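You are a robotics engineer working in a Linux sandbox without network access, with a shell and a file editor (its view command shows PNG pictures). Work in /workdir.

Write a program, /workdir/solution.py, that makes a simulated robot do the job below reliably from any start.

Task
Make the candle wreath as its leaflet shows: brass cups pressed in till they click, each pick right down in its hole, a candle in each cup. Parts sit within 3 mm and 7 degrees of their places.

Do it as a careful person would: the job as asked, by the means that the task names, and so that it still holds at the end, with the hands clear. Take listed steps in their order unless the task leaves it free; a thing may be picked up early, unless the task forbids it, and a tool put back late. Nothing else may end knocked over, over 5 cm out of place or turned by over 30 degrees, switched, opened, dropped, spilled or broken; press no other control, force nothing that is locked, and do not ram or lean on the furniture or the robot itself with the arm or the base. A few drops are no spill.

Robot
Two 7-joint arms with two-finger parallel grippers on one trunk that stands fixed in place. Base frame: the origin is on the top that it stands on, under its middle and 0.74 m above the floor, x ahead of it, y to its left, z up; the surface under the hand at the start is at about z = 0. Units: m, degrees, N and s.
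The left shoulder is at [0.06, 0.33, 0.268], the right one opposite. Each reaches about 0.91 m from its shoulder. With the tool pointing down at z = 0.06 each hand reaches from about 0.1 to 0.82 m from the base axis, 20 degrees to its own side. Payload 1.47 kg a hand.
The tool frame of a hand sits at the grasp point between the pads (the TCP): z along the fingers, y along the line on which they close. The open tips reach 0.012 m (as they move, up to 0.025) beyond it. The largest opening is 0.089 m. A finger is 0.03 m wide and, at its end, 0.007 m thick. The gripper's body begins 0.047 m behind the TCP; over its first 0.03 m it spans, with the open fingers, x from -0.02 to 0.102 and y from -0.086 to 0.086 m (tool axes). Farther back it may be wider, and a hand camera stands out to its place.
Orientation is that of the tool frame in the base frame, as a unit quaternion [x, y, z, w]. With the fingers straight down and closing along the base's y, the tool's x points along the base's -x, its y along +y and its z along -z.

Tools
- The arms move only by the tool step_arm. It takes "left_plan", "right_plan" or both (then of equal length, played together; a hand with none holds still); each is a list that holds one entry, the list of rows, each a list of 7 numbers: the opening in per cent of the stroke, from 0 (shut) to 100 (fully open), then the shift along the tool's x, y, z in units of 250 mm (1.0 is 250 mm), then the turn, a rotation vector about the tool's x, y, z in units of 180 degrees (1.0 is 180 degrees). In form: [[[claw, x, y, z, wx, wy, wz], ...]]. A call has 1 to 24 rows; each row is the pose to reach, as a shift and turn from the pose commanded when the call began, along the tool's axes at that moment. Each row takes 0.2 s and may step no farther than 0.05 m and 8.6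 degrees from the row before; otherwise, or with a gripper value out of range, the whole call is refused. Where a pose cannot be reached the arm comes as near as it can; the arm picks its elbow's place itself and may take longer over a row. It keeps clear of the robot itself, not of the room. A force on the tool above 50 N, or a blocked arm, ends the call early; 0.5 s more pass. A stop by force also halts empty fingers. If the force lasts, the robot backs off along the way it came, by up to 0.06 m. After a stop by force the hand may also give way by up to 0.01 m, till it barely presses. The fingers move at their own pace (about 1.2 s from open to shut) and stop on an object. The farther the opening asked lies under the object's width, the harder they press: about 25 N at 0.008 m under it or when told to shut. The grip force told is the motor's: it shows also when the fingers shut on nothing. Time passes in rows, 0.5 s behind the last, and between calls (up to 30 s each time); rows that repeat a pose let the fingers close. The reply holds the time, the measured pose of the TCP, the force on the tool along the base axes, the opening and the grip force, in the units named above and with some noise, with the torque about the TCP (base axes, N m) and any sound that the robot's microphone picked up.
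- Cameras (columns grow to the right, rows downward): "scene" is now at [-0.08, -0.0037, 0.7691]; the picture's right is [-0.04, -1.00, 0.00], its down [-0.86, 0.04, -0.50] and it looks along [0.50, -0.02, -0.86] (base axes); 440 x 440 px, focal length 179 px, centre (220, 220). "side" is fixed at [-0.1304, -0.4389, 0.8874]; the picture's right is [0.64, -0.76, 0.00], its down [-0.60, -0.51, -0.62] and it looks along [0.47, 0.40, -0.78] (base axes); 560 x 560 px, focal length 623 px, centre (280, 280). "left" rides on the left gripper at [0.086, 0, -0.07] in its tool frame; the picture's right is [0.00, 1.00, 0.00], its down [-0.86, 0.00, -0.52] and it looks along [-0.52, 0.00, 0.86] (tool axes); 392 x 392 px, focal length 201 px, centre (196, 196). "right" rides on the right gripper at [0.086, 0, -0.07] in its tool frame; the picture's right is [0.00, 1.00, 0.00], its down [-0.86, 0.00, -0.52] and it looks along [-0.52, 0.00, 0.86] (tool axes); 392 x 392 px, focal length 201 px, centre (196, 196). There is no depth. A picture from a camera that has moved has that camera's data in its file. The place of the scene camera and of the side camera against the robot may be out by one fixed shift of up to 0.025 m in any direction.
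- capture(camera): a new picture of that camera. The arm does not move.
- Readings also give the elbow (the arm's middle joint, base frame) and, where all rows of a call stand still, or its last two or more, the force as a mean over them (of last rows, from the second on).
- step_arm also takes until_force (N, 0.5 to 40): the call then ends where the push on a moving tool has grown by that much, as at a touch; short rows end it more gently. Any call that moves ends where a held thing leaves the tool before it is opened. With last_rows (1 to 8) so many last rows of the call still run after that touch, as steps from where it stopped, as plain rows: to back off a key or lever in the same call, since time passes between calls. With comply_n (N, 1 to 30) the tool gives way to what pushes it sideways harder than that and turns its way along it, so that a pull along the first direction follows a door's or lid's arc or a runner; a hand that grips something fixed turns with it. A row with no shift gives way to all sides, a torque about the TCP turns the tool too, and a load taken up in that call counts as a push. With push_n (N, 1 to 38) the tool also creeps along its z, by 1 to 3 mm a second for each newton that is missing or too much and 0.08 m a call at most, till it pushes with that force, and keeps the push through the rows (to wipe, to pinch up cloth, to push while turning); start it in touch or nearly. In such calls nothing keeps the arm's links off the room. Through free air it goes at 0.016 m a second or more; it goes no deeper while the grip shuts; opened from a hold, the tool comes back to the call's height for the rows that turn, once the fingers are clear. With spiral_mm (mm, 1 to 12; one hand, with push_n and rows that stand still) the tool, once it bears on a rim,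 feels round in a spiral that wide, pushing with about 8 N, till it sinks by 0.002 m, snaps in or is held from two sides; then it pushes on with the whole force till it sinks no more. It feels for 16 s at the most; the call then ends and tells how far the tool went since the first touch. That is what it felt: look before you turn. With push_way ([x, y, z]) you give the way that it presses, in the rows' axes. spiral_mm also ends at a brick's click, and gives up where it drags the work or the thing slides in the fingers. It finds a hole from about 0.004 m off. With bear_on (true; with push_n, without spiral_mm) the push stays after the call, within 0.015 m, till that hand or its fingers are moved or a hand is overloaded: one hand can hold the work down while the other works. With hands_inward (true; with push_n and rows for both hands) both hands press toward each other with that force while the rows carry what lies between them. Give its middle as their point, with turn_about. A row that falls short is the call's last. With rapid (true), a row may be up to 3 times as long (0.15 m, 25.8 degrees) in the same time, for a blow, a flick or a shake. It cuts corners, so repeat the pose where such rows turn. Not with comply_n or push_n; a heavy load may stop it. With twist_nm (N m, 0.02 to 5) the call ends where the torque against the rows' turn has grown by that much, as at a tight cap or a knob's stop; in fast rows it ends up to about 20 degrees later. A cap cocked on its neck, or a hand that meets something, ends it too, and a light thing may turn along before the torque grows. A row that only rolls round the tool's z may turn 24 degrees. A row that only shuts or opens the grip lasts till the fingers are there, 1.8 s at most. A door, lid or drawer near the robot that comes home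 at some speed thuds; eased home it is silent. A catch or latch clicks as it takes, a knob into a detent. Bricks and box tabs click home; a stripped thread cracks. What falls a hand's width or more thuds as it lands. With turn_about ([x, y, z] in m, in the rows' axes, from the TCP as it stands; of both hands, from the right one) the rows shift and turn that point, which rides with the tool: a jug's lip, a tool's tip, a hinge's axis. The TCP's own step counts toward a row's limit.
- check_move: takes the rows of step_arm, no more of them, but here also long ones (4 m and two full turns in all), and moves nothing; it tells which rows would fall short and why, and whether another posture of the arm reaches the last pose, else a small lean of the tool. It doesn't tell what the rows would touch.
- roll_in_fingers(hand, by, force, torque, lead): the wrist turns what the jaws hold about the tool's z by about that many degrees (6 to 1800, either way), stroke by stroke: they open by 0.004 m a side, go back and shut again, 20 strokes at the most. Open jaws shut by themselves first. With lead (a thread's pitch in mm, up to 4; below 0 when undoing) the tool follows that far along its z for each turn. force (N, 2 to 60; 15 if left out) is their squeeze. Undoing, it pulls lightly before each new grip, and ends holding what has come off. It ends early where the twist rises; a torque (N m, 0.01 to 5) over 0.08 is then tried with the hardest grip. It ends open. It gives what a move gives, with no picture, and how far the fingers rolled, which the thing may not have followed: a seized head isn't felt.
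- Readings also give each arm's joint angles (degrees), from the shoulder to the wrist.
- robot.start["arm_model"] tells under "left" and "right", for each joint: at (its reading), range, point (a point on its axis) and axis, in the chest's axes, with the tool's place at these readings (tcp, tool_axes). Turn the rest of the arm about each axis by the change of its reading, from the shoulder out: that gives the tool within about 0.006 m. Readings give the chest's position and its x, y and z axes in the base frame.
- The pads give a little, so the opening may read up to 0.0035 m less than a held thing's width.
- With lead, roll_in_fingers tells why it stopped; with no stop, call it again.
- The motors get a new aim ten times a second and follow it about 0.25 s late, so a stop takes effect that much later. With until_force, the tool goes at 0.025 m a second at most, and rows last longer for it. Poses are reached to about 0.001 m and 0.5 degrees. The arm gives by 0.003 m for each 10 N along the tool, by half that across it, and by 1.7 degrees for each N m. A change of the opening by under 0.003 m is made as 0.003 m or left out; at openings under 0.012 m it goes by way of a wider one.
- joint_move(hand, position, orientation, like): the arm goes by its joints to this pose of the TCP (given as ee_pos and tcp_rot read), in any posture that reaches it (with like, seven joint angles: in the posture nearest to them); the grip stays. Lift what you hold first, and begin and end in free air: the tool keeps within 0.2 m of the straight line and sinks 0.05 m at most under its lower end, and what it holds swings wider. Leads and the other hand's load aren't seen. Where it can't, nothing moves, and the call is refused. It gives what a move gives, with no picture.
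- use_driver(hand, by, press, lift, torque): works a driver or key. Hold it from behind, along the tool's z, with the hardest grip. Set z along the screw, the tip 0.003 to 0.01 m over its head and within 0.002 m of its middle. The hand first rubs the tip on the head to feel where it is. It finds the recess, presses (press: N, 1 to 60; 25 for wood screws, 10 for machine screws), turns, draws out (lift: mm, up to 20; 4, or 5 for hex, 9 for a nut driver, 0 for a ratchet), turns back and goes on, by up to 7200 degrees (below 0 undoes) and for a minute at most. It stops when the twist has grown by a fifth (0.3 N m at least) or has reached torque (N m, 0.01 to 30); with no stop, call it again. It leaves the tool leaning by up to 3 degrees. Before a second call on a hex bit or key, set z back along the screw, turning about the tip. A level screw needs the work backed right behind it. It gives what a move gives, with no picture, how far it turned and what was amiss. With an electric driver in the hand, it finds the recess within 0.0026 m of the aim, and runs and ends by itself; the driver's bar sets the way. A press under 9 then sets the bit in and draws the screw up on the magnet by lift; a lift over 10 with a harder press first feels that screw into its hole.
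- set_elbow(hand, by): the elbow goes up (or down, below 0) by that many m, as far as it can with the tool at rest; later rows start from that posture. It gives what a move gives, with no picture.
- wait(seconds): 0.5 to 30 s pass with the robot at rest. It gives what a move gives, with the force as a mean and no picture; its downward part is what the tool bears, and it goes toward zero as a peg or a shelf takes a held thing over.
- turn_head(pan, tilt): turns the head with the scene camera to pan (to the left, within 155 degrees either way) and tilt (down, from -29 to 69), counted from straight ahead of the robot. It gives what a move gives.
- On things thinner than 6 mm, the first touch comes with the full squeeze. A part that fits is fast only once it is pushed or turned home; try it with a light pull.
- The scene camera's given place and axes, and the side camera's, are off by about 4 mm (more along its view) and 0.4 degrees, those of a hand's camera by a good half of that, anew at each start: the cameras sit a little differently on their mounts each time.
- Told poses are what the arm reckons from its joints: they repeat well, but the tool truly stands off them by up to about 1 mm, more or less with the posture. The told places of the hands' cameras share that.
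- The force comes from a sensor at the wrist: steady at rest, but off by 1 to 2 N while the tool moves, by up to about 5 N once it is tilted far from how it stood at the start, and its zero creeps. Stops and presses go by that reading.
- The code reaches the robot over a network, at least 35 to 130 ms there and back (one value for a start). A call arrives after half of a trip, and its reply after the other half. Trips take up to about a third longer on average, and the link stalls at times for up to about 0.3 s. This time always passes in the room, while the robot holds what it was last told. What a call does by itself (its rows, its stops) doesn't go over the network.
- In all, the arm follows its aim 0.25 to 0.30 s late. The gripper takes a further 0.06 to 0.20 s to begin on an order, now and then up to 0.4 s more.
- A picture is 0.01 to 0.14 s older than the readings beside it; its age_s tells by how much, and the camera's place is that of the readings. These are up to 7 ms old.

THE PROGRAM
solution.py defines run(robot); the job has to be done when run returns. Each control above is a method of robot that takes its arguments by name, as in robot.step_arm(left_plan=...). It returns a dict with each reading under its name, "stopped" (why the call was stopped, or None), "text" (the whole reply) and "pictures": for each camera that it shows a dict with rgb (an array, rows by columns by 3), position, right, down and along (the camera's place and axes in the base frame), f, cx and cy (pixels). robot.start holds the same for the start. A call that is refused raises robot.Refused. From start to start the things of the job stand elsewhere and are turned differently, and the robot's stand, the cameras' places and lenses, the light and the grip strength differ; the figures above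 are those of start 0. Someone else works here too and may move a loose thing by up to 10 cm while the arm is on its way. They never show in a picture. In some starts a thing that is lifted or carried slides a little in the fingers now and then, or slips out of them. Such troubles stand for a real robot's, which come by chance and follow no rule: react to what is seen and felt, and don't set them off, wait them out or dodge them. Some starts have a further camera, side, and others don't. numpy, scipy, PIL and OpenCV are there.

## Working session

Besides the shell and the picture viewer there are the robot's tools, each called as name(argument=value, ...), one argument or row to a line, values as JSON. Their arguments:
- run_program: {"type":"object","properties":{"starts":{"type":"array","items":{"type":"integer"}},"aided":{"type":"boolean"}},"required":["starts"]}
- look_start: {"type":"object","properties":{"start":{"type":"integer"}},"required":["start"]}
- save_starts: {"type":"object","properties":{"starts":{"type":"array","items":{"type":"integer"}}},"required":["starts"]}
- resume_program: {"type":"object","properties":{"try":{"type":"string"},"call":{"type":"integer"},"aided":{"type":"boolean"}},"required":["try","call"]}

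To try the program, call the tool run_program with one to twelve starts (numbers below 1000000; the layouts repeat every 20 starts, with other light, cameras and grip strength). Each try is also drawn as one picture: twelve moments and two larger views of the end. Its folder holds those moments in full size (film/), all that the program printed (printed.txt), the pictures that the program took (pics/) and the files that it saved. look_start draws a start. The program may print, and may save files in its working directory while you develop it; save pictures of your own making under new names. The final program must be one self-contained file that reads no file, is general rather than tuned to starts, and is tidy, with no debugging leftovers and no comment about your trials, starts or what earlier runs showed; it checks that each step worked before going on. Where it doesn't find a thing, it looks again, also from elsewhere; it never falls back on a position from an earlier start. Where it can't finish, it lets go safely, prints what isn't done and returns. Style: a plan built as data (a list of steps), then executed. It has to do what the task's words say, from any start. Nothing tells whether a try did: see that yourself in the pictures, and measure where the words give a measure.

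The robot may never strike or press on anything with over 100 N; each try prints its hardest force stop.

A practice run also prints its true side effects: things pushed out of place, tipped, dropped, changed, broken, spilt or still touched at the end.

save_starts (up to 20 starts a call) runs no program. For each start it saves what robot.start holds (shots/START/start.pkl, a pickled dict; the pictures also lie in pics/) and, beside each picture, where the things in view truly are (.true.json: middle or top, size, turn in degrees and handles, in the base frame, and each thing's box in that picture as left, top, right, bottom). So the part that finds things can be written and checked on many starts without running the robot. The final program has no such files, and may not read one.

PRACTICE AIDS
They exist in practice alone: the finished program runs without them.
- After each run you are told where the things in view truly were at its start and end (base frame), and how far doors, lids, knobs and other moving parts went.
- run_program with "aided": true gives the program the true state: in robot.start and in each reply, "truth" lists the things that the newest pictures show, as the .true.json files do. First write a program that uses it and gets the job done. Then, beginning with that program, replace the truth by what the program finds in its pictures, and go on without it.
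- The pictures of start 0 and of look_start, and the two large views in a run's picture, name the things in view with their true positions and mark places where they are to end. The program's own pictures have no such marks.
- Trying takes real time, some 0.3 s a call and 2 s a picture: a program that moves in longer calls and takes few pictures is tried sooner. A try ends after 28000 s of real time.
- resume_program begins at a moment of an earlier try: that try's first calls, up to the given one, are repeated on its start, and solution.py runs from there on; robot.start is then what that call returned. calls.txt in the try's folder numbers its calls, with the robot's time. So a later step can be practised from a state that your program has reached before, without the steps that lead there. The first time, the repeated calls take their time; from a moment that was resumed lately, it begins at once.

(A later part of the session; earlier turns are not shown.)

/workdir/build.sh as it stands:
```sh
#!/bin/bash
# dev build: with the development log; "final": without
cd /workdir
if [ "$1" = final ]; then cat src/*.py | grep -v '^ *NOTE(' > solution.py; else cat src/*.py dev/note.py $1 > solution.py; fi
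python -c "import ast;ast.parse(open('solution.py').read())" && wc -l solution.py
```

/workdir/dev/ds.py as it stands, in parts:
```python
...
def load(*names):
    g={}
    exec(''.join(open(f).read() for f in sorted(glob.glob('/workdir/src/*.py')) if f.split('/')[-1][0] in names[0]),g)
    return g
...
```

run_program(
  starts=[41,43,45,48,51,58,40,49,52,54,56,47],
)

```text
start 41: the program ran to its end; ended at 1062 s after 520 calls; force stops 0; side effects: none; picture: runs/016_start41/film.png
truly, at the start (base frame, m): red candle middle [0.485, -0.245, 0.055], turned -90.0 degrees; boxwood pick middle [0.275, -0.245, 0.045], turned -90.0 degrees; sunflower pick middle [0.45, -0.132, 0.021], turned 129.0 degrees; eucalyptus pick middle [0.345, -0.245, 0.045], turned -90.0 degrees; red candle middle [0.485, -0.175, 0.055], turned -90.0 degrees; boxwood pick middle [0.275, -0.175, 0.045], turned -90.0 degrees; check pompom pick middle [0.415, -0.245, 0.045], turned -90.0 degrees; eucalyptus pick middle [0.345, -0.175, 0.045], turned -90.0 degrees; red candle middle [0.485, 0.315, 0.055], turned -90.0 degrees; boxwood pick middle [0.275, 0.315, 0.045], turned -90.0 degrees; sunflower pick middle [0.415, 0.245, 0.039], turned -90.0 degrees; eucalyptus pick middle [0.345, 0.315, 0.045], turned -90.0 degrees; red candle middle [0.485, 0.245, 0.055], turned -90.0 degrees; boxwood pick middle [0.275, 0.245, 0.045], turned -90.0 degrees; check pompom pick middle [0.415, 0.315, 0.045], turned -90.0 degrees; eucalyptus pick middle [0.345, 0.245, 0.045], turned -90.0 degrees
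truly, at the end (base frame, m): red candle middle [0.459, -0.042, 0.085], turned -90.0 degrees; boxwood pick middle [0.483, -0.006, 0.049], turned -44.0 degrees; sunflower pick middle [0.269, 0.035, 0.043], turned -91.0 degrees; eucalyptus pick middle [0.423, -0.066, 0.049], turned -61.0 degrees; red candle middle [0.303, -0.042, 0.086], turned -90.0 degrees; boxwood pick middle [0.338, -0.067, 0.049], turned -97.0 degrees; check pompom pick middle [0.38, -0.075, 0.049], turned -90.0 degrees; eucalyptus pick middle [0.278, -0.007, 0.049], turned -120.0 degrees; red candle middle [0.302, 0.114, 0.085], turned -90.0 degrees; boxwood pick middle [0.277, 0.077, 0.049], turned -50.0 degrees; sunflower pick middle [0.491, 0.036, 0.043], turned -8.0 degrees; eucalyptus pick middle [0.337, 0.138, 0.049], turned -61.0 degrees; red candle middle [0.459, 0.114, 0.085], turned -90.0 degrees; boxwood pick middle [0.422, 0.138, 0.049], turned -98.0 degrees; check pompom pick middle [0.379, 0.147, 0.049], turned -90.0 degrees; eucalyptus pick middle [0.483, 0.079, 0.049], turned -120.0 degrees
Setback: the brass cup left the fingers.

start 43: the program ran to its end; ended at 861 s after 440 calls; force stops 0; side effects: none; picture: runs/016_start43/film.png
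truly, at the start (base frame, m): red candle middle [0.435, -0.345, 0.055], turned -90.0 degrees; boxwood pick middle [0.225, -0.345, 0.045], turned -90.0 degrees; sunflower pick middle [0.365, -0.275, 0.039], turned -90.0 degrees; eucalyptus pick middle [0.295, -0.345, 0.045], turned -90.0 degrees; red candle middle [0.435, -0.275, 0.055], turned -90.0 degrees; boxwood pick middle [0.225, -0.275, 0.045], turned -90.0 degrees; check pompom pick middle [0.365, -0.345, 0.045], turned -90.0 degrees; eucalyptus pick middle [0.295, -0.275, 0.045], turned -90.0 degrees; red candle middle [0.435, 0.215, 0.055], turned -90.0 degrees; boxwood pick middle [0.225, 0.215, 0.045], turned -90.0 degrees; sunflower pick middle [0.365, 0.145, 0.039], turned -90.0 degrees; eucalyptus pick middle [0.295, 0.215, 0.045], turned -90.0 degrees; red candle middle [0.435, 0.145, 0.055], turned -90.0 degrees; boxwood pick middle [0.225, 0.145, 0.045], turned -90.0 degrees; check pompom pick middle [0.365, 0.215, 0.045], turned -90.0 degrees; eucalyptus pick middle [0.295, 0.145, 0.045], turned -90.0 degrees
truly, at the end (base frame, m): red candle middle [0.409, -0.142, 0.085], turned -90.0 degrees; boxwood pick middle [0.433, -0.107, 0.049], turned -36.0 degrees; sunflower pick middle [0.219, -0.064, 0.043], turned 5.0 degrees; eucalyptus pick middle [0.372, -0.166, 0.049], turned -61.0 degrees; red candle middle [0.251, -0.142, 0.085], turned -135.0 degrees; boxwood pick middle [0.288, -0.167, 0.049], turned -105.0 degrees; check pompom pick middle [0.33, -0.175, 0.049], turned -90.0 degrees; eucalyptus pick middle [0.228, -0.106, 0.049], turned -119.0 degrees; red candle middle [0.252, 0.014, 0.085], turned -90.0 degrees; boxwood pick middle [0.228, -0.022, 0.049], turned -144.0 degrees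; sunflower pick middle [0.441, -0.064, 0.043], turned -8.0 degrees; eucalyptus pick middle [0.287, 0.038, 0.049], turned -60.0 degrees; red candle middle [0.408, 0.014, 0.085], turned -90.0 degrees; boxwood pick middle [0.373, 0.039, 0.049], turned -91.0 degrees; check pompom pick middle [0.33, 0.047, 0.049], turned -90.0 degrees; eucalyptus pick middle [0.432, -0.021, 0.049], turned -120.0 degrees

start 45: the program ran to its end; ended at 718 s after 367 calls; force stops 0; side effects: none; picture: runs/016_start45/film.png
truly, at the start (base frame, m): red candle middle [0.435, -0.395, 0.055], turned -90.0 degrees; boxwood pick middle [0.225, -0.395, 0.045], turned -90.0 degrees; sunflower pick middle [0.365, -0.325, 0.039], turned -90.0 degrees; eucalyptus pick middle [0.295, -0.395, 0.045], turned -90.0 degrees; red candle middle [0.435, -0.325, 0.055], turned -90.0 degrees; boxwood pick middle [0.225, -0.325, 0.045], turned -90.0 degrees; check pompom pick middle [0.365, -0.395, 0.045], turned -90.0 degrees; eucalyptus pick middle [0.295, -0.325, 0.045], turned -90.0 degrees; red candle middle [0.435, 0.165, 0.055], turned -90.0 degrees; boxwood pick middle [0.225, 0.165, 0.045], turned -90.0 degrees; sunflower pick middle [0.365, 0.095, 0.039], turned -90.0 degrees; eucalyptus pick middle [0.295, 0.165, 0.045], turned -90.0 degrees; red candle middle [0.435, 0.095, 0.055], turned -90.0 degrees; boxwood pick middle [0.225, 0.095, 0.045], turned -90.0 degrees; check pompom pick middle [0.365, 0.165, 0.045], turned -90.0 degrees; eucalyptus pick middle [0.295, 0.095, 0.045], turned -90.0 degrees
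truly, at the end (base frame, m): red candle middle [0.409, -0.193, 0.085], turned -90.0 degrees; boxwood pick middle [0.433, -0.158, 0.049], turned -37.0 degrees; sunflower pick middle [0.441, -0.115, 0.043], turned -60.0 degrees; eucalyptus pick middle [0.372, -0.218, 0.049], turned -134.0 degrees; red candle middle [0.252, -0.193, 0.085], turned -90.0 degrees; boxwood pick middle [0.287, -0.218, 0.049], turned -105.0 degrees; check pompom pick middle [0.33, -0.226, 0.049], turned -90.0 degrees; eucalyptus pick middle [0.228, -0.157, 0.049], turned 8.0 degrees; red candle middle [0.252, -0.037, 0.085], turned -78.0 degrees; boxwood pick middle [0.228, -0.072, 0.049], turned -52.0 degrees; sunflower pick middle [0.219, -0.115, 0.043], turned -8.0 degrees; eucalyptus pick middle [0.288, -0.013, 0.049], turned -61.0 degrees; red candle middle [0.409, -0.037, 0.085], turned -90.0 degrees; boxwood pick middle [0.373, -0.013, 0.049], turned -98.0 degrees; check pompom pick middle [0.331, -0.004, 0.049], turned -172.0 degrees; eucalyptus pick middle [0.433, -0.073, 0.049], turned -120.0 degrees

start 48: the program ran to its end; ended at 852 s after 431 calls; force stops 0; side effects: none; picture: runs/016_start48/film.png
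truly, at the start (base frame, m): red candle middle [0.435, -0.295, 0.055], turned -90.0 degrees; boxwood pick middle [0.225, -0.295, 0.045], turned -90.0 degrees; sunflower pick middle [0.408, -0.178, 0.021], turned 113.0 degrees; eucalyptus pick middle [0.295, -0.295, 0.045], turned -90.0 degrees; red candle middle [0.435, -0.225, 0.055], turned -90.0 degrees; boxwood pick middle [0.225, -0.225, 0.045], turned -90.0 degrees; check pompom pick middle [0.365, -0.295, 0.045], turned -90.0 degrees; eucalyptus pick middle [0.295, -0.225, 0.045], turned -90.0 degrees; red candle middle [0.435, 0.265, 0.055], turned -90.0 degrees; boxwood pick middle [0.225, 0.265, 0.045], turned -90.0 degrees; sunflower pick middle [0.365, 0.195, 0.039], turned -90.0 degrees; eucalyptus pick middle [0.295, 0.265, 0.045], turned -90.0 degrees; red candle middle [0.435, 0.195, 0.055], turned -90.0 degrees; boxwood pick middle [0.225, 0.195, 0.045], turned -90.0 degrees; check pompom pick middle [0.365, 0.265, 0.045], turned -90.0 degrees; eucalyptus pick middle [0.295, 0.195, 0.045], turned -90.0 degrees
truly, at the end (base frame, m): red candle middle [0.409, -0.093, 0.085], turned -90.0 degrees; boxwood pick middle [0.433, -0.057, 0.049], turned -37.0 degrees; sunflower pick middle [0.219, -0.015, 0.043], turned -15.0 degrees; eucalyptus pick middle [0.372, -0.117, 0.049], turned -61.0 degrees; red candle middle [0.252, -0.093, 0.085], turned -90.0 degrees; boxwood pick middle [0.287, -0.118, 0.049], turned -105.0 degrees; check pompom pick middle [0.33, -0.126, 0.049], turned -90.0 degrees; eucalyptus pick middle [0.227, -0.057, 0.049], turned -120.0 degrees; red candle middle [0.252, 0.063, 0.085], turned -90.0 degrees; boxwood pick middle [0.228, 0.027, 0.049], turned -52.0 degrees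; sunflower pick middle [0.441, -0.015, 0.043], turned -7.0 degrees; eucalyptus pick middle [0.287, 0.087, 0.049], turned -53.0 degrees; red candle middle [0.409, 0.064, 0.085], turned -90.0 degrees; boxwood pick middle [0.372, 0.088, 0.049], turned -98.0 degrees; check pompom pick middle [0.329, 0.096, 0.049], turned -90.0 degrees; eucalyptus pick middle [0.432, 0.028, 0.049], turned -120.0 degrees

start 51: the program ran to its end; ended at 1168 s after 606 calls; force stops 0; side effects: none; picture: runs/016_start51/film.png
truly, at the start (base frame, m): red candle middle [0.435, -0.195, 0.055], turned -90.0 degrees; boxwood pick middle [0.225, -0.195, 0.045], turned -90.0 degrees; sunflower pick middle [0.365, -0.125, 0.039], turned -90.0 degrees; eucalyptus pick middle [0.295, -0.195, 0.045], turned -90.0 degrees; red candle middle [0.435, -0.125, 0.055], turned -90.0 degrees; boxwood pick middle [0.225, -0.125, 0.045], turned -90.0 degrees; check pompom pick middle [0.365, -0.195, 0.045], turned -90.0 degrees; eucalyptus pick middle [0.295, -0.125, 0.045], turned -90.0 degrees; red candle middle [0.435, 0.365, 0.055], turned -90.0 degrees; boxwood pick middle [0.225, 0.365, 0.045], turned -90.0 degrees; sunflower pick middle [0.365, 0.295, 0.039], turned -90.0 degrees; eucalyptus pick middle [0.295, 0.365, 0.045], turned -90.0 degrees; red candle middle [0.435, 0.295, 0.055], turned -90.0 degrees; boxwood pick middle [0.225, 0.295, 0.045], turned -90.0 degrees; check pompom pick middle [0.365, 0.365, 0.045], turned -90.0 degrees; eucalyptus pick middle [0.295, 0.295, 0.045], turned -90.0 degrees
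truly, at the end (base frame, m): red candle middle [0.409, 0.007, 0.085], turned -89.0 degrees; boxwood pick middle [0.433, 0.043, 0.049], turned -36.0 degrees; sunflower pick middle [0.219, 0.085, 0.043], turned -7.0 degrees; eucalyptus pick middle [0.373, -0.018, 0.049], turned -61.0 degrees; red candle middle [0.252, 0.005, 0.101], turned -90.0 degrees; boxwood pick middle [0.287, -0.018, 0.049], turned -97.0 degrees; check pompom pick middle [0.33, -0.026, 0.049], turned -90.0 degrees; eucalyptus pick middle [0.227, 0.043, 0.049], turned -121.0 degrees; red candle middle [0.252, 0.163, 0.085], turned -90.0 degrees; boxwood pick middle [0.227, 0.127, 0.049], turned -51.0 degrees; sunflower pick middle [0.442, 0.084, 0.043], turned 0.0 degrees; eucalyptus pick middle [0.288, 0.187, 0.049], turned -61.0 degrees; red candle middle [0.409, 0.163, 0.085], turned -90.0 degrees; boxwood pick middle [0.373, 0.187, 0.049], turned -98.0 degrees; check pompom pick middle [0.33, 0.195, 0.049], turned -90.0 degrees; eucalyptus pick middle [0.433, 0.127, 0.049], turned -120.0 degrees
Setback: the candle didn't find its hole.
Setback: the candle didn't find its hole.

start 58: the program ran to its end; ended at 785 s after 409 calls; force stops 0; side effects: none; picture: runs/016_start58/film.png
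truly, at the start (base frame, m): red candle middle [0.485, -0.195, 0.055], turned -90.0 degrees; boxwood pick middle [0.275, -0.195, 0.045], turned -90.0 degrees; sunflower pick middle [0.415, -0.125, 0.039], turned -90.0 degrees; eucalyptus pick middle [0.345, -0.195, 0.045], turned -90.0 degrees; red candle middle [0.485, -0.125, 0.055], turned -90.0 degrees; boxwood pick middle [0.275, -0.125, 0.045], turned -90.0 degrees; check pompom pick middle [0.415, -0.195, 0.045], turned -90.0 degrees; eucalyptus pick middle [0.345, -0.125, 0.045], turned -90.0 degrees; red candle middle [0.485, 0.365, 0.055], turned -90.0 degrees; boxwood pick middle [0.275, 0.365, 0.045], turned -90.0 degrees; sunflower pick middle [0.415, 0.295, 0.039], turned -90.0 degrees; eucalyptus pick middle [0.345, 0.365, 0.045], turned -90.0 degrees; red candle middle [0.485, 0.295, 0.055], turned -90.0 degrees; boxwood pick middle [0.268, 0.231, 0.024], turned 84.0 degrees; check pompom pick middle [0.415, 0.365, 0.045], turned -90.0 degrees; eucalyptus pick middle [0.345, 0.295, 0.045], turned -90.0 degrees
truly, at the end (base frame, m): red candle middle [0.458, 0.007, 0.085], turned -90.0 degrees; boxwood pick middle [0.336, -0.017, 0.049], turned -120.0 degrees; sunflower pick middle [0.268, 0.085, 0.043], turned -8.0 degrees; eucalyptus pick middle [0.422, -0.017, 0.049], turned -60.0 degrees; red candle middle [0.301, 0.007, 0.085], turned -90.0 degrees; boxwood pick middle [0.277, 0.128, 0.049], turned -60.0 degrees; check pompom pick middle [0.379, -0.026, 0.049], turned -90.0 degrees; eucalyptus pick middle [0.277, 0.043, 0.049], turned -120.0 degrees; red candle middle [0.301, 0.164, 0.085], turned -90.0 degrees; boxwood pick middle [0.422, 0.187, 0.049], turned -98.0 degrees; sunflower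 pick middle [0.49, 0.085, 0.043], turned 0.0 degrees; eucalyptus pick middle [0.337, 0.188, 0.049], turned -128.0 degrees; red candle middle [0.458, 0.164, 0.085], turned -90.0 degrees; boxwood pick middle [0.482, 0.042, 0.049], turned -149.0 degrees; check pompom pick middle [0.379, 0.196, 0.049], turned -90.0 degrees; eucalyptus pick middle [0.482, 0.128, 0.049], turned -69.0 degrees
Setback: the fingers met something on their way to the brass cup.

start 40: the program ran to its end; ended at 848 s after 429 calls; force stops 0; side effects: none; picture: runs/016_start40/film.png
truly, at the start (base frame, m): red candle middle [0.435, -0.295, 0.055], turned -90.0 degrees; boxwood pick middle [0.225, -0.295, 0.045], turned -90.0 degrees; sunflower pick middle [0.365, -0.225, 0.039], turned -90.0 degrees; eucalyptus pick middle [0.295, -0.295, 0.045], turned -90.0 degrees; red candle middle [0.435, -0.225, 0.055], turned -90.0 degrees; boxwood pick middle [0.225, -0.225, 0.045], turned -90.0 degrees; check pompom pick middle [0.365, -0.295, 0.045], turned -90.0 degrees; eucalyptus pick middle [0.295, -0.225, 0.045], turned -90.0 degrees; red candle middle [0.435, 0.265, 0.055], turned -90.0 degrees; boxwood pick middle [0.225, 0.265, 0.045], turned -90.0 degrees; sunflower pick middle [0.365, 0.195, 0.039], turned -90.0 degrees; eucalyptus pick middle [0.295, 0.265, 0.045], turned -90.0 degrees; red candle middle [0.435, 0.195, 0.055], turned -90.0 degrees; boxwood pick middle [0.225, 0.195, 0.045], turned -90.0 degrees; check pompom pick middle [0.365, 0.265, 0.045], turned -90.0 degrees; eucalyptus pick middle [0.295, 0.195, 0.045], turned -90.0 degrees
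truly, at the end (base frame, m): red candle middle [0.409, -0.093, 0.086], turned -90.0 degrees; boxwood pick middle [0.432, -0.058, 0.049], turned -36.0 degrees; sunflower pick middle [0.441, -0.015, 0.043], turned 0.0 degrees; eucalyptus pick middle [0.372, -0.118, 0.049], turned -61.0 degrees; red candle middle [0.252, -0.093, 0.085], turned -90.0 degrees; boxwood pick middle [0.287, -0.118, 0.049], turned -105.0 degrees; check pompom pick middle [0.33, -0.126, 0.049], turned -90.0 degrees; eucalyptus pick middle [0.227, -0.058, 0.049], turned -120.0 degrees; red candle middle [0.252, 0.063, 0.085], turned -90.0 degrees; boxwood pick middle [0.228, 0.027, 0.049], turned -52.0 degrees; sunflower pick middle [0.219, -0.015, 0.043], turned -173.0 degrees; eucalyptus pick middle [0.287, 0.087, 0.049], turned -61.0 degrees; red candle middle [0.409, 0.064, 0.085], turned -90.0 degrees; boxwood pick middle [0.372, 0.087, 0.049], turned -98.0 degrees; check pompom pick middle [0.33, 0.096, 0.049], turned -8.0 degrees; eucalyptus pick middle [0.432, 0.028, 0.049], turned -120.0 degrees
Setback: the brass cup doesn't sit right.

start 49: the program ran to its end; ended at 812 s after 410 calls; force stops 0; side effects: none; picture: runs/016_start49/film.png
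truly, at the start (base frame, m): red candle middle [0.485, -0.345, 0.055], turned -90.0 degrees; boxwood pick middle [0.275, -0.345, 0.045], turned -90.0 degrees; sunflower pick middle [0.415, -0.275, 0.039], turned -90.0 degrees; eucalyptus pick middle [0.345, -0.345, 0.045], turned -90.0 degrees; red candle middle [0.485, -0.275, 0.055], turned -90.0 degrees; boxwood pick middle [0.275, -0.275, 0.045], turned -90.0 degrees; check pompom pick middle [0.415, -0.345, 0.045], turned -90.0 degrees; eucalyptus pick middle [0.345, -0.275, 0.045], turned -90.0 degrees; red candle middle [0.485, 0.215, 0.055], turned -90.0 degrees; boxwood pick middle [0.275, 0.215, 0.045], turned -90.0 degrees; sunflower pick middle [0.415, 0.145, 0.039], turned -90.0 degrees; eucalyptus pick middle [0.345, 0.215, 0.045], turned -90.0 degrees; red candle middle [0.485, 0.145, 0.055], turned -90.0 degrees; boxwood pick middle [0.275, 0.145, 0.045], turned -90.0 degrees; check pompom pick middle [0.415, 0.215, 0.045], turned -90.0 degrees; eucalyptus pick middle [0.345, 0.145, 0.045], turned -90.0 degrees
truly, at the end (base frame, m): red candle middle [0.459, -0.143, 0.085], turned -90.0 degrees; boxwood pick middle [0.483, -0.107, 0.049], turned -44.0 degrees; sunflower pick middle [0.27, -0.066, 0.043], turned -8.0 degrees; eucalyptus pick middle [0.423, -0.167, 0.049], turned -60.0 degrees; red candle middle [0.302, -0.143, 0.085], turned -101.0 degrees; boxwood pick middle [0.337, -0.168, 0.049], turned -105.0 degrees; check pompom pick middle [0.38, -0.176, 0.049], turned -90.0 degrees; eucalyptus pick middle [0.278, -0.107, 0.049], turned -120.0 degrees; red candle middle [0.302, 0.013, 0.085], turned -90.0 degrees; boxwood pick middle [0.278, -0.023, 0.049], turned -45.0 degrees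; sunflower pick middle [0.492, -0.065, 0.043], turned -8.0 degrees; eucalyptus pick middle [0.338, 0.037, 0.049], turned -60.0 degrees; red candle middle [0.459, 0.013, 0.085], turned -90.0 degrees; boxwood pick middle [0.422, 0.037, 0.049], turned -97.0 degrees; check pompom pick middle [0.38, 0.046, 0.049], turned -90.0 degrees; eucalyptus pick middle [0.483, -0.023, 0.049], turned -130.0 degrees
Setback: the brass cup didn't find its hole.

start 52: the program ran to its end; ended at 854 s after 432 calls; force stops 0; side effects: none; picture: runs/016_start52/film.png
truly, at the start (base frame, m): red candle middle [0.485, -0.195, 0.055], turned -90.0 degrees; boxwood pick middle [0.275, -0.195, 0.045], turned -90.0 degrees; sunflower pick middle [0.415, -0.125, 0.039], turned -90.0 degrees; eucalyptus pick middle [0.345, -0.195, 0.045], turned -90.0 degrees; red candle middle [0.485, -0.125, 0.055], turned -90.0 degrees; boxwood pick middle [0.275, -0.125, 0.045], turned -90.0 degrees; check pompom pick middle [0.415, -0.195, 0.045], turned -90.0 degrees; eucalyptus pick middle [0.345, -0.125, 0.045], turned -90.0 degrees; red candle middle [0.485, 0.365, 0.055], turned -90.0 degrees; boxwood pick middle [0.275, 0.365, 0.045], turned -90.0 degrees; sunflower pick middle [0.415, 0.295, 0.039], turned -90.0 degrees; eucalyptus pick middle [0.345, 0.365, 0.045], turned -90.0 degrees; red candle middle [0.485, 0.295, 0.055], turned -90.0 degrees; boxwood pick middle [0.275, 0.295, 0.045], turned -90.0 degrees; check pompom pick middle [0.415, 0.365, 0.045], turned -90.0 degrees; eucalyptus pick middle [0.345, 0.295, 0.045], turned -90.0 degrees
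truly, at the end (base frame, m): red candle middle [0.459, 0.006, 0.085], turned -90.0 degrees; boxwood pick middle [0.483, 0.043, 0.049], turned -44.0 degrees; sunflower pick middle [0.491, 0.085, 0.043], turned -15.0 degrees; eucalyptus pick middle [0.423, -0.018, 0.049], turned -44.0 degrees; red candle middle [0.302, 0.007, 0.085], turned -90.0 degrees; boxwood pick middle [0.338, -0.017, 0.049], turned -97.0 degrees; check pompom pick middle [0.38, -0.026, 0.049], turned -90.0 degrees; eucalyptus pick middle [0.277, 0.043, 0.049], turned -120.0 degrees; red candle middle [0.302, 0.163, 0.086], turned -90.0 degrees; boxwood pick middle [0.278, 0.128, 0.049], turned -44.0 degrees; sunflower pick middle [0.27, 0.085, 0.043], turned -8.0 degrees; eucalyptus pick middle [0.338, 0.187, 0.049], turned -45.0 degrees; red candle middle [0.459, 0.164, 0.085], turned -90.0 degrees; boxwood pick middle [0.423, 0.188, 0.049], turned -97.0 degrees; check pompom pick middle [0.38, 0.196, 0.049], turned -171.0 degrees; eucalyptus pick middle [0.482, 0.128, 0.049], turned -120.0 degrees

start 54: the program ran to its end; ended at 815 s after 415 calls; force stops 0; side effects: none; picture: runs/016_start54/film.png
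truly, at the start (base frame, m): red candle middle [0.485, -0.245, 0.055], turned -90.0 degrees; boxwood pick middle [0.275, -0.245, 0.045], turned -90.0 degrees; sunflower pick middle [0.415, -0.175, 0.039], turned -90.0 degrees; eucalyptus pick middle [0.345, -0.245, 0.045], turned -90.0 degrees; red candle middle [0.485, -0.175, 0.055], turned -90.0 degrees; boxwood pick middle [0.275, -0.175, 0.045], turned -90.0 degrees; check pompom pick middle [0.415, -0.245, 0.045], turned -90.0 degrees; eucalyptus pick middle [0.345, -0.175, 0.045], turned -90.0 degrees; red candle middle [0.485, 0.315, 0.055], turned -90.0 degrees; boxwood pick middle [0.275, 0.315, 0.045], turned -90.0 degrees; sunflower pick middle [0.415, 0.245, 0.039], turned -90.0 degrees; eucalyptus pick middle [0.345, 0.315, 0.045], turned -90.0 degrees; red candle middle [0.485, 0.245, 0.055], turned -90.0 degrees; boxwood pick middle [0.275, 0.245, 0.045], turned -90.0 degrees; check pompom pick middle [0.415, 0.315, 0.045], turned -90.0 degrees; eucalyptus pick middle [0.345, 0.245, 0.045], turned -90.0 degrees
truly, at the end (base frame, m): red candle middle [0.459, -0.043, 0.085], turned -90.0 degrees; boxwood pick middle [0.482, -0.008, 0.049], turned -44.0 degrees; sunflower pick middle [0.491, 0.034, 0.043], turned -16.0 degrees; eucalyptus pick middle [0.422, -0.068, 0.049], turned -59.0 degrees; red candle middle [0.301, -0.043, 0.085], turned -90.0 degrees; boxwood pick middle [0.338, -0.068, 0.049], turned -98.0 degrees; check pompom pick middle [0.379, -0.077, 0.049], turned -90.0 degrees; eucalyptus pick middle [0.277, -0.008, 0.049], turned -120.0 degrees; red candle middle [0.302, 0.113, 0.086], turned -90.0 degrees; boxwood pick middle [0.278, 0.077, 0.049], turned -43.0 degrees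; sunflower pick middle [0.269, 0.035, 0.043], turned -1.0 degrees; eucalyptus pick middle [0.338, 0.137, 0.049], turned -61.0 degrees; red candle middle [0.458, 0.113, 0.085], turned -90.0 degrees; boxwood pick middle [0.422, 0.138, 0.049], turned -98.0 degrees; check pompom pick middle [0.379, 0.146, 0.049], turned -171.0 degrees; eucalyptus pick middle [0.483, 0.078, 0.049], turned -120.0 degrees
Setback: the fingers met something on their way to the brass cup.

start 56: the program ran to its end; ended at 893 s after 429 calls; force stops 0; side effects: none; picture: runs/016_start56/film.png
truly, at the start (base frame, m): red candle middle [0.485, -0.345, 0.055], turned -90.0 degrees; boxwood pick middle [0.275, -0.345, 0.045], turned -90.0 degrees; sunflower pick middle [0.415, -0.275, 0.039], turned -90.0 degrees; eucalyptus pick middle [0.345, -0.345, 0.045], turned -90.0 degrees; red candle middle [0.485, -0.275, 0.055], turned -90.0 degrees; boxwood pick middle [0.275, -0.275, 0.045], turned -90.0 degrees; check pompom pick middle [0.415, -0.345, 0.045], turned -90.0 degrees; eucalyptus pick middle [0.345, -0.275, 0.045], turned -90.0 degrees; red candle middle [0.485, 0.215, 0.055], turned -90.0 degrees; boxwood pick middle [0.275, 0.215, 0.045], turned -90.0 degrees; sunflower pick middle [0.415, 0.145, 0.039], turned -90.0 degrees; eucalyptus pick middle [0.345, 0.215, 0.045], turned -90.0 degrees; red candle middle [0.485, 0.145, 0.055], turned -90.0 degrees; boxwood pick middle [0.275, 0.145, 0.045], turned -90.0 degrees; check pompom pick middle [0.415, 0.215, 0.045], turned -90.0 degrees; eucalyptus pick middle [0.345, 0.145, 0.045], turned -90.0 degrees
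truly, at the end (base frame, m): red candle middle [0.458, -0.143, 0.085], turned -80.0 degrees; boxwood pick middle [0.481, -0.108, 0.049], turned -44.0 degrees; sunflower pick middle [0.491, -0.065, 0.043], turned -8.0 degrees; eucalyptus pick middle [0.422, -0.168, 0.049], turned -61.0 degrees; red candle middle [0.301, -0.143, 0.085], turned -90.0 degrees; boxwood pick middle [0.336, -0.168, 0.049], turned -105.0 degrees; check pompom pick middle [0.379, -0.176, 0.049], turned -90.0 degrees; eucalyptus pick middle [0.277, -0.108, 0.049], turned -120.0 degrees; red candle middle [0.301, 0.014, 0.085], turned -90.0 degrees; boxwood pick middle [0.277, -0.023, 0.049], turned -43.0 degrees; sunflower pick middle [0.268, -0.065, 0.043], turned -7.0 degrees; eucalyptus pick middle [0.337, 0.037, 0.049], turned -44.0 degrees; red candle middle [0.459, 0.013, 0.085], turned -78.0 degrees; boxwood pick middle [0.422, 0.037, 0.049], turned -98.0 degrees; check pompom pick middle [0.38, 0.045, 0.049], turned -162.0 degrees; eucalyptus pick middle [0.483, -0.023, 0.049], turned -120.0 degrees

start 47: the program ran to its end; ended at 880 s after 444 calls; force stops 0; side effects: none; picture: runs/016_start47/film.png
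truly, at the start (base frame, m): red candle middle [0.485, -0.245, 0.055], turned -90.0 degrees; boxwood pick middle [0.275, -0.245, 0.045], turned -90.0 degrees; sunflower pick middle [0.415, -0.175, 0.039], turned -90.0 degrees; eucalyptus pick middle [0.345, -0.245, 0.045], turned -90.0 degrees; red candle middle [0.485, -0.175, 0.055], turned -90.0 degrees; boxwood pick middle [0.275, -0.175, 0.045], turned -90.0 degrees; check pompom pick middle [0.415, -0.245, 0.045], turned -90.0 degrees; eucalyptus pick middle [0.345, -0.175, 0.045], turned -90.0 degrees; red candle middle [0.485, 0.315, 0.055], turned -90.0 degrees; boxwood pick middle [0.275, 0.315, 0.045], turned -90.0 degrees; sunflower pick middle [0.415, 0.245, 0.039], turned -90.0 degrees; eucalyptus pick middle [0.345, 0.315, 0.045], turned -90.0 degrees; red candle middle [0.485, 0.245, 0.055], turned -90.0 degrees; boxwood pick middle [0.275, 0.245, 0.045], turned -90.0 degrees; check pompom pick middle [0.415, 0.315, 0.045], turned -90.0 degrees; eucalyptus pick middle [0.345, 0.245, 0.045], turned -90.0 degrees
truly, at the end (base frame, m): red candle middle [0.459, -0.044, 0.085], turned -90.0 degrees; boxwood pick middle [0.483, -0.008, 0.049], turned -68.0 degrees; sunflower pick middle [0.491, 0.034, 0.043], turned -8.0 degrees; eucalyptus pick middle [0.423, -0.068, 0.049], turned -60.0 degrees; red candle middle [0.302, -0.043, 0.085], turned -90.0 degrees; boxwood pick middle [0.338, -0.068, 0.049], turned -97.0 degrees; check pompom pick middle [0.38, -0.076, 0.049], turned -90.0 degrees; eucalyptus pick middle [0.278, -0.008, 0.049], turned -120.0 degrees; red candle middle [0.302, 0.113, 0.085], turned -90.0 degrees; boxwood pick middle [0.278, 0.077, 0.049], turned -51.0 degrees; sunflower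 pick middle [0.269, 0.035, 0.043], turned -8.0 degrees; eucalyptus pick middle [0.337, 0.137, 0.049], turned -60.0 degrees; red candle middle [0.458, 0.114, 0.085], turned -90.0 degrees; boxwood pick middle [0.423, 0.137, 0.049], turned -97.0 degrees; check pompom pick middle [0.38, 0.145, 0.049], turned -171.0 degrees; eucalyptus pick middle [0.482, 0.077, 0.049], turned -119.0 degrees
```

```bash
cd /workdir; wc -l runs/016_start51/calls.txt; tail -5 runs/016_start51/calls.txt | cut -c1-300; ls runs/016_start51/pics | tail -40; cat runs/016_start51/printed.txt
```

```text
606 runs/016_start51/calls.txt
602 1152.0 s joint_move
603 1152.1 s capture
604 1154.1 s joint_move
605 1154.2 s capture
606 1168.2 s joint_move
455_right.json
455_right.png
461_right.json
461_right.png
524_right.json
524_right.png
526_right.json
526_right.png
531_right.json
531_right.png
534_right.json
534_right.png
542_right.json
542_right.png
603_right.json
603_right.png
608_right.json
608_right.png
610_right.json
610_right.png
613_right.json
613_right.png
619_right.json
619_right.png
638_right.json
638_right.png
641_right.json
641_right.png
647_right.json
647_right.png
652_right.json
652_right.png
657_left.json
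657_left.png
659_left.json
659_left.png
661_left.json
661_left.png
663_left.json
663_left.png
Setback: the candle didn't find its hole.
Setback: the candle didn't find its hole.
```

View /workdir/runs/016_start51/film.png

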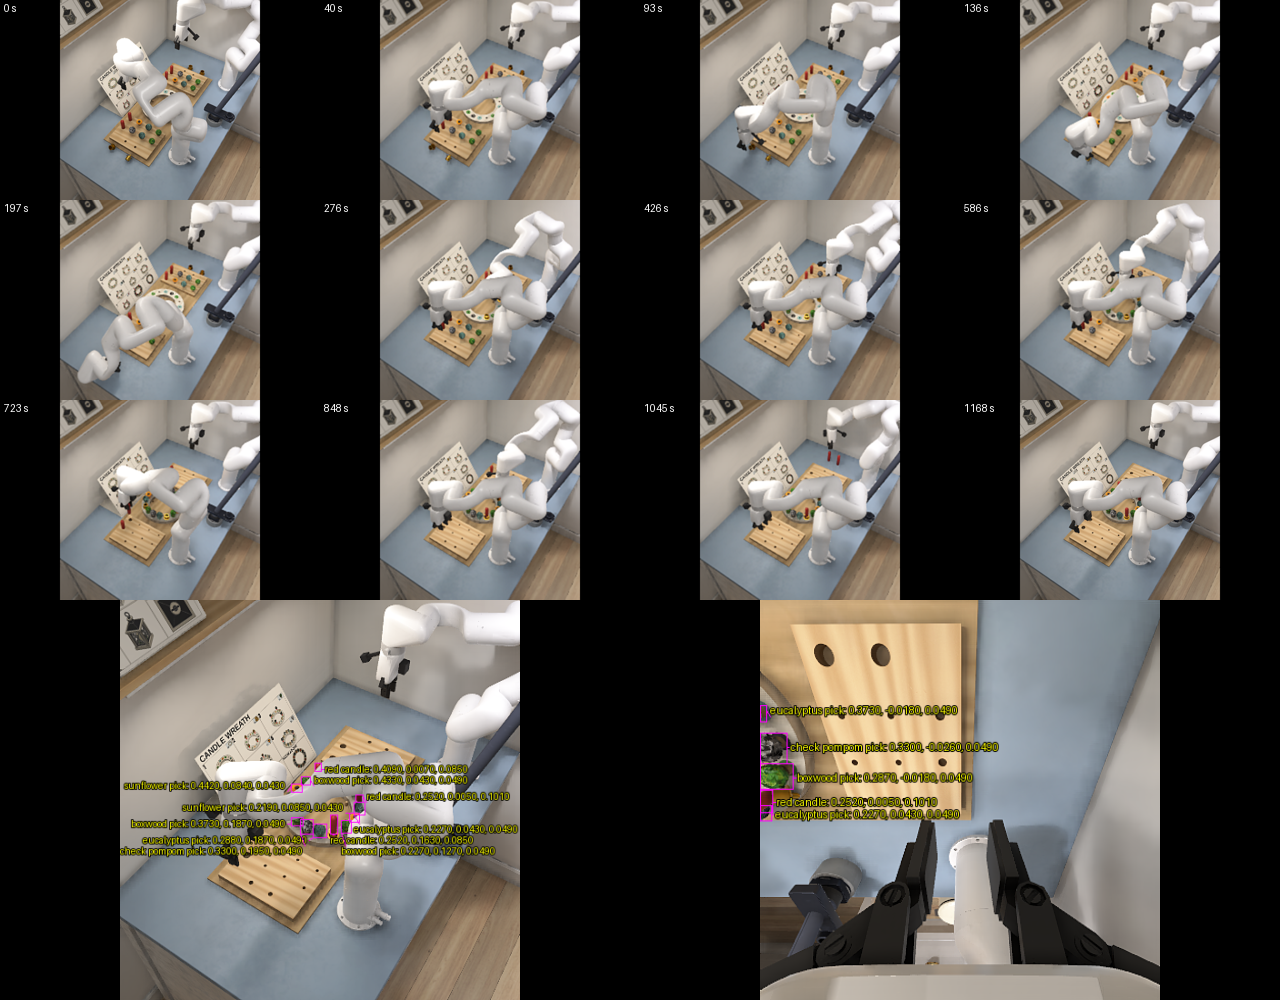

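```bash
cd /workdir; ls runs/016_start51/pics | grep png | tr '\n' ' '; cat > dev/mont.py <<'E'
import sys,cv2,numpy as np,glob
run,out,*ids=sys.argv[1:]
ims=[]
for i in ids:
    f=glob.glob(f'/workdir/runs/{run}/pics/{int(i):03d}_*.png')[0]; im=cv2.imread(f); im=cv2.resize(im,(392,392)); cv2.putText(im,f.split('/')[-1],(5,15),0,0.5,(255,0,255)); ims.append(im)
ims+=[ims[0]*0]*(-len(ims)%4)
cv2.imwrite(out,np.vstack([np.hstack(ims[i:i+4]) for i in range(0,len(ims),4)]))
E
python dev/mont.py 016_start51 v/m.png 455 461 534 542 610 613 619 652 657 659 661 663
```

```text
000_left.png 000_right.png 000_scene.png 000_side.png 009_left.png 011_left.png 014_left.png 016_left.png 021_right.png 024_right.png 026_right.png 028_right.png 032_left.png 036_left.png 039_right.png 043_right.png 048_right.png 051_right.png 053_right.png 056_right.png 058_right.png 060_right.png 064_left.png 067_left.png 069_left.png 072_left.png 074_left.png 077_left.png 080_left.png 090_left.png 102_left.png 116_left.png 119_left.png 121_left.png 125_left.png 140_left.png 142_left.png 145_left.png 148_left.png 156_left.png 169_right.png 176_right.png 214_right.png 217_right.png 225_right.png 235_left.png 242_left.png 247_left.png 250_left.png 257_left.png 262_left.png 267_right.png 273_right.png 279_right.png 282_right.png 288_right.png 294_right.png 298_left.png 304_left.png 310_left.png 313_left.png 319_left.png 325_left.png 329_right.png 335_right.png 341_right.png 344_right.png 350_right.png 356_right.png 360_left.png 366_left.png 372_left.png 377_right.png 383_right.png 389_right.png 393_left.png 399_left.png 404_left.png 408_right.png 415_right.png 420_right.png 424_left.png 431_left.png 436_left.png 439_left.png 445_left.png 451_left.png 455_right.png 461_right.png 524_right.png 526_right.png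 531_right.png 534_right.png 542_right.png 603_right.png 608_right.png 610_right.png 613_right.png 619_right.png 638_right.png 641_right.png 647_right.png 652_right.png 657_left.png 659_left.png 661_left.png 663_left.png 
```

View /workdir/v/m.png

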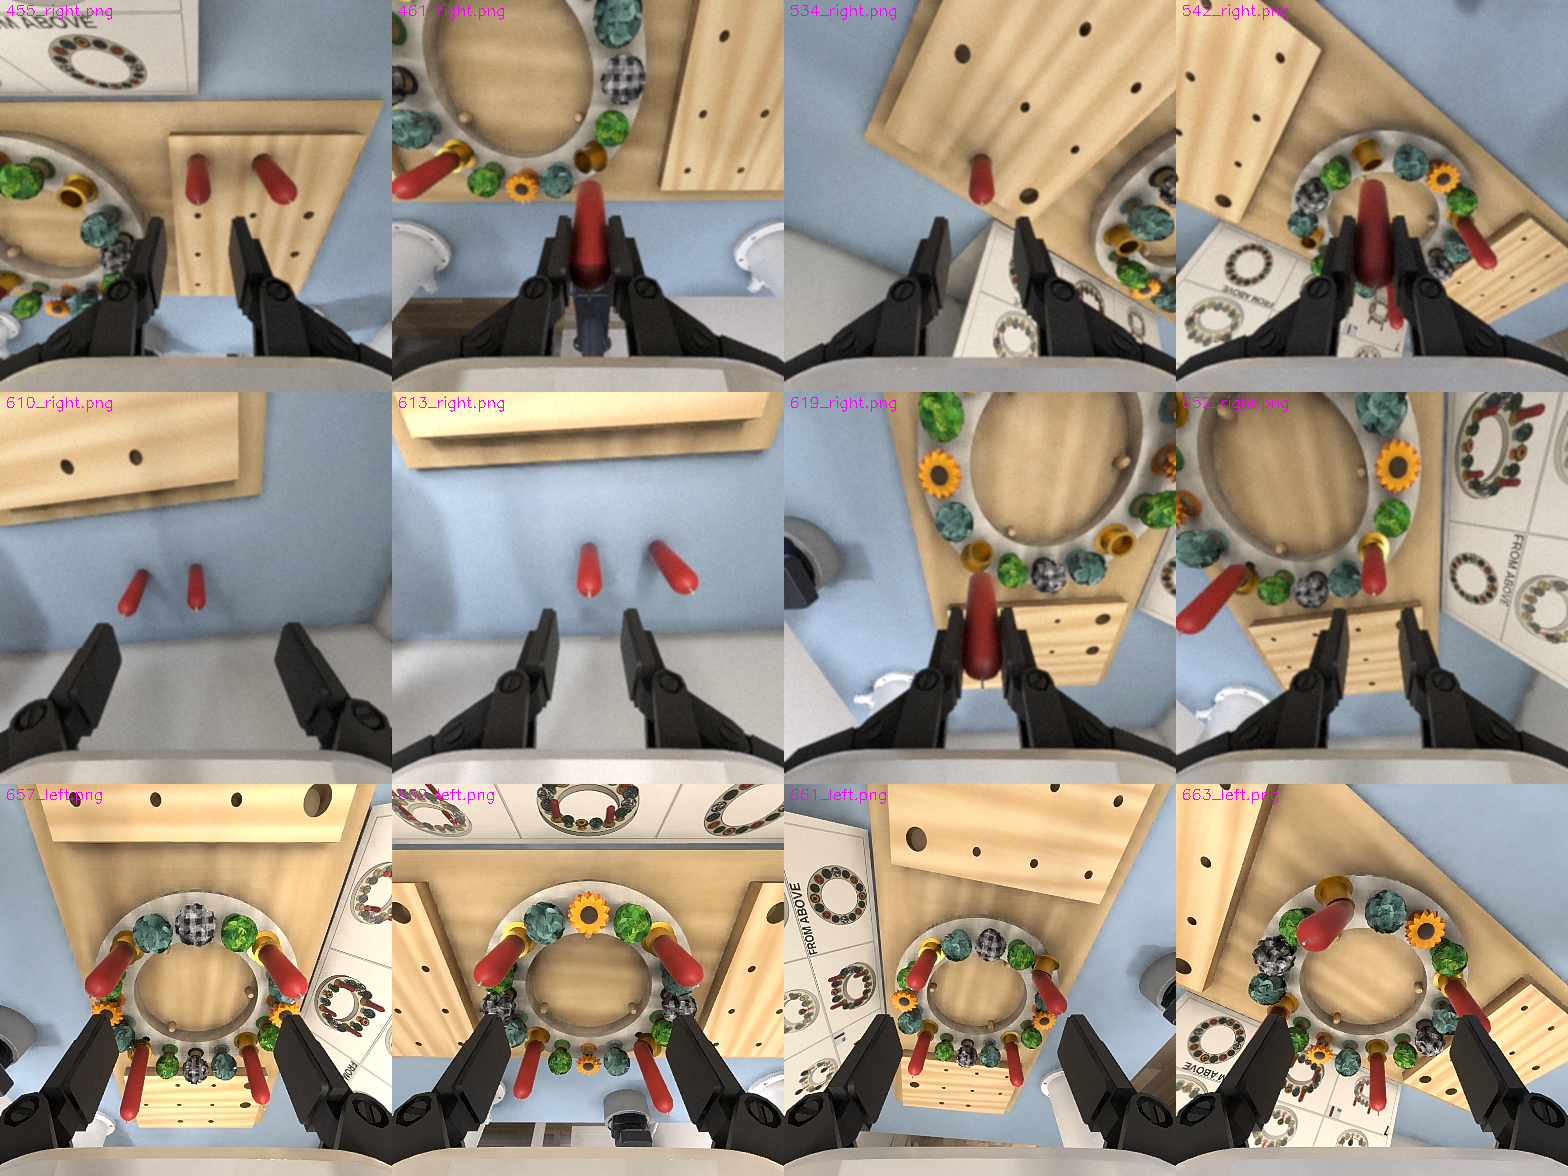

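```bash
cd /workdir; python - <<'E'
import cv2,numpy as np,json,glob
ims=[]
for i in (169,176,214,217,225,267,273,279,282,288,329,335,341,461,542,619):
    f=glob.glob(f'runs/016_start51/pics/{i:03d}_*.png')[0]; im=cv2.imread(f); j=json.load(open(f[:-4]+'.json'))
    P=np.array([0.2515,0.0065,0.045]) if i>176 else None
    if P is None: ims.append(cv2.resize(im,(360,360))); continue
    d=P-np.array(j['position']); z=d@j['along']; u=196+j.get('f',201)*(d@j['right'])/z; v=196+j.get('f',201)*(d@j['down'])/z
    h=int(0.045*201/z); c=cv2.getRectSubPix(im,(2*h,2*h),(u,v)); c=cv2.resize(c,(360,360),interpolation=cv2.INTER_CUBIC); cv2.putText(c,str(i),(5,15),0,0.5,(255,0,255)); ims.append(c)
cv2.imwrite('v/m.png',np.vstack([np.hstack(ims[i:i+4]) for i in range(0,16,4)]))
E
sed -n 150,200p runs/016_start51/calls.txt | tr '\n' ';'
```

```text
150 273.7 s step_arm;151 275.6 s step_arm;152 279.5 s step_arm;153 280.3 s step_arm;154 281.1 s step_arm;155 283.2 s step_arm;156 287.2 s step_arm;157 291.2 s step_arm;158 292.0 s step_arm;159 292.8 s step_arm;160 294.9 s step_arm;161 299.0 s step_arm;162 303.0 s step_arm;163 303.8 s step_arm;164 304.6 s step_arm;165 306.7 s step_arm;166 310.7 s step_arm;167 311.5 s step_arm;168 312.3 s step_arm;169 314.7 s step_arm;170 318.7 s step_arm;171 319.5 s step_arm;172 320.3 s step_arm;173 322.7 s step_arm;174 326.7 s step_arm;175 329.2 s step_arm;176 332.6 s step_arm;177 333.6 s step_arm;178 336.2 s step_arm;179 336.2 s capture;180 338.7 s joint_move;181 339.7 s step_arm;182 339.8 s capture;183 341.1 s step_arm;184 344.1 s step_arm;185 345.5 s step_arm;186 347.7 s step_arm;187 348.7 s joint_move;188 351.1 s joint_move;189 351.2 s capture;190 355.7 s step_arm;191 359.3 s step_arm;192 362.5 s step_arm;193 363.7 s step_arm;194 366.3 s step_arm;195 369.4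 s joint_move;196 371.1 s joint_move;197 372.3 s step_arm;198 372.4 s capture;199 373.8 s step_arm;200 376.8 s step_arm;
```

View /workdir/v/m.png

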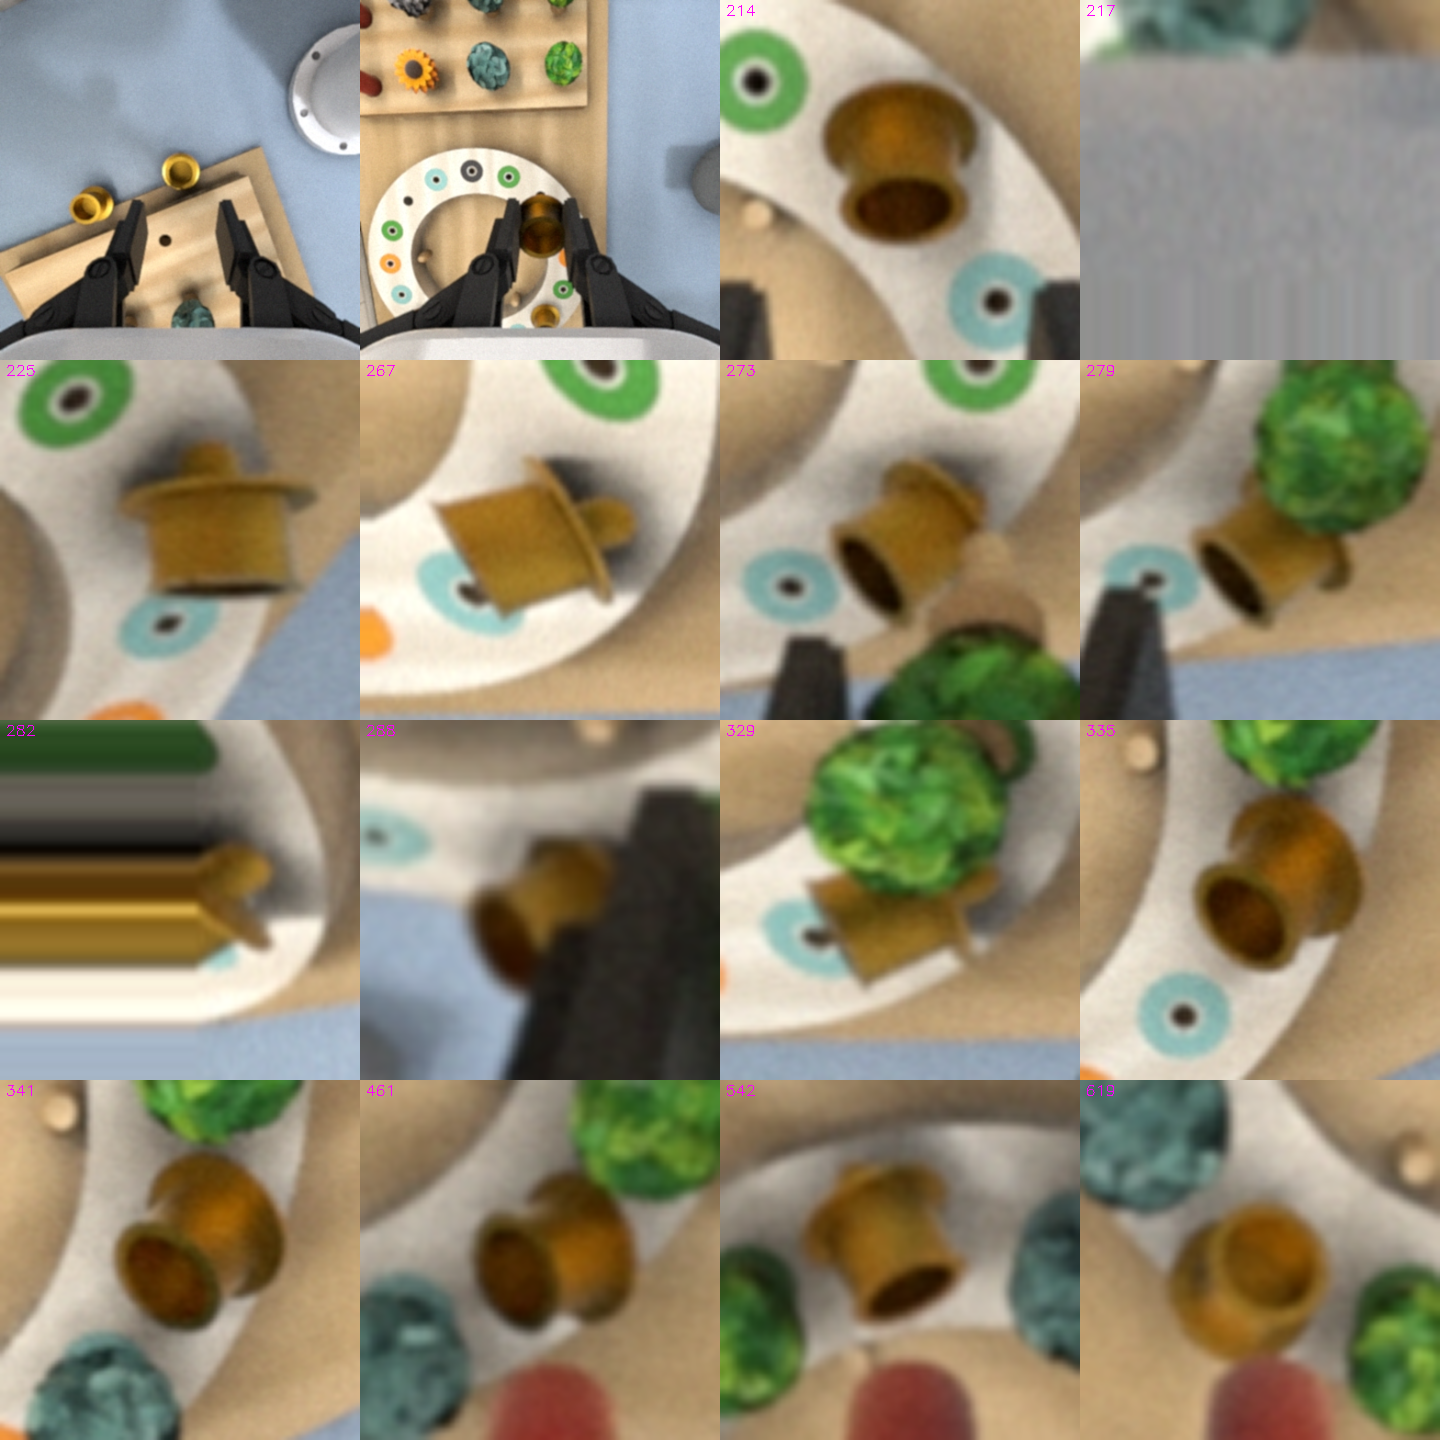

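```bash
cd /workdir; cp solution.py v/final_016.py; echo "_S['until']=4; _S['keep']=True; _S['quiet']=True" > dev/ex11.py; ./build.sh dev/ex11.py
```

```text
1572 solution.py
```

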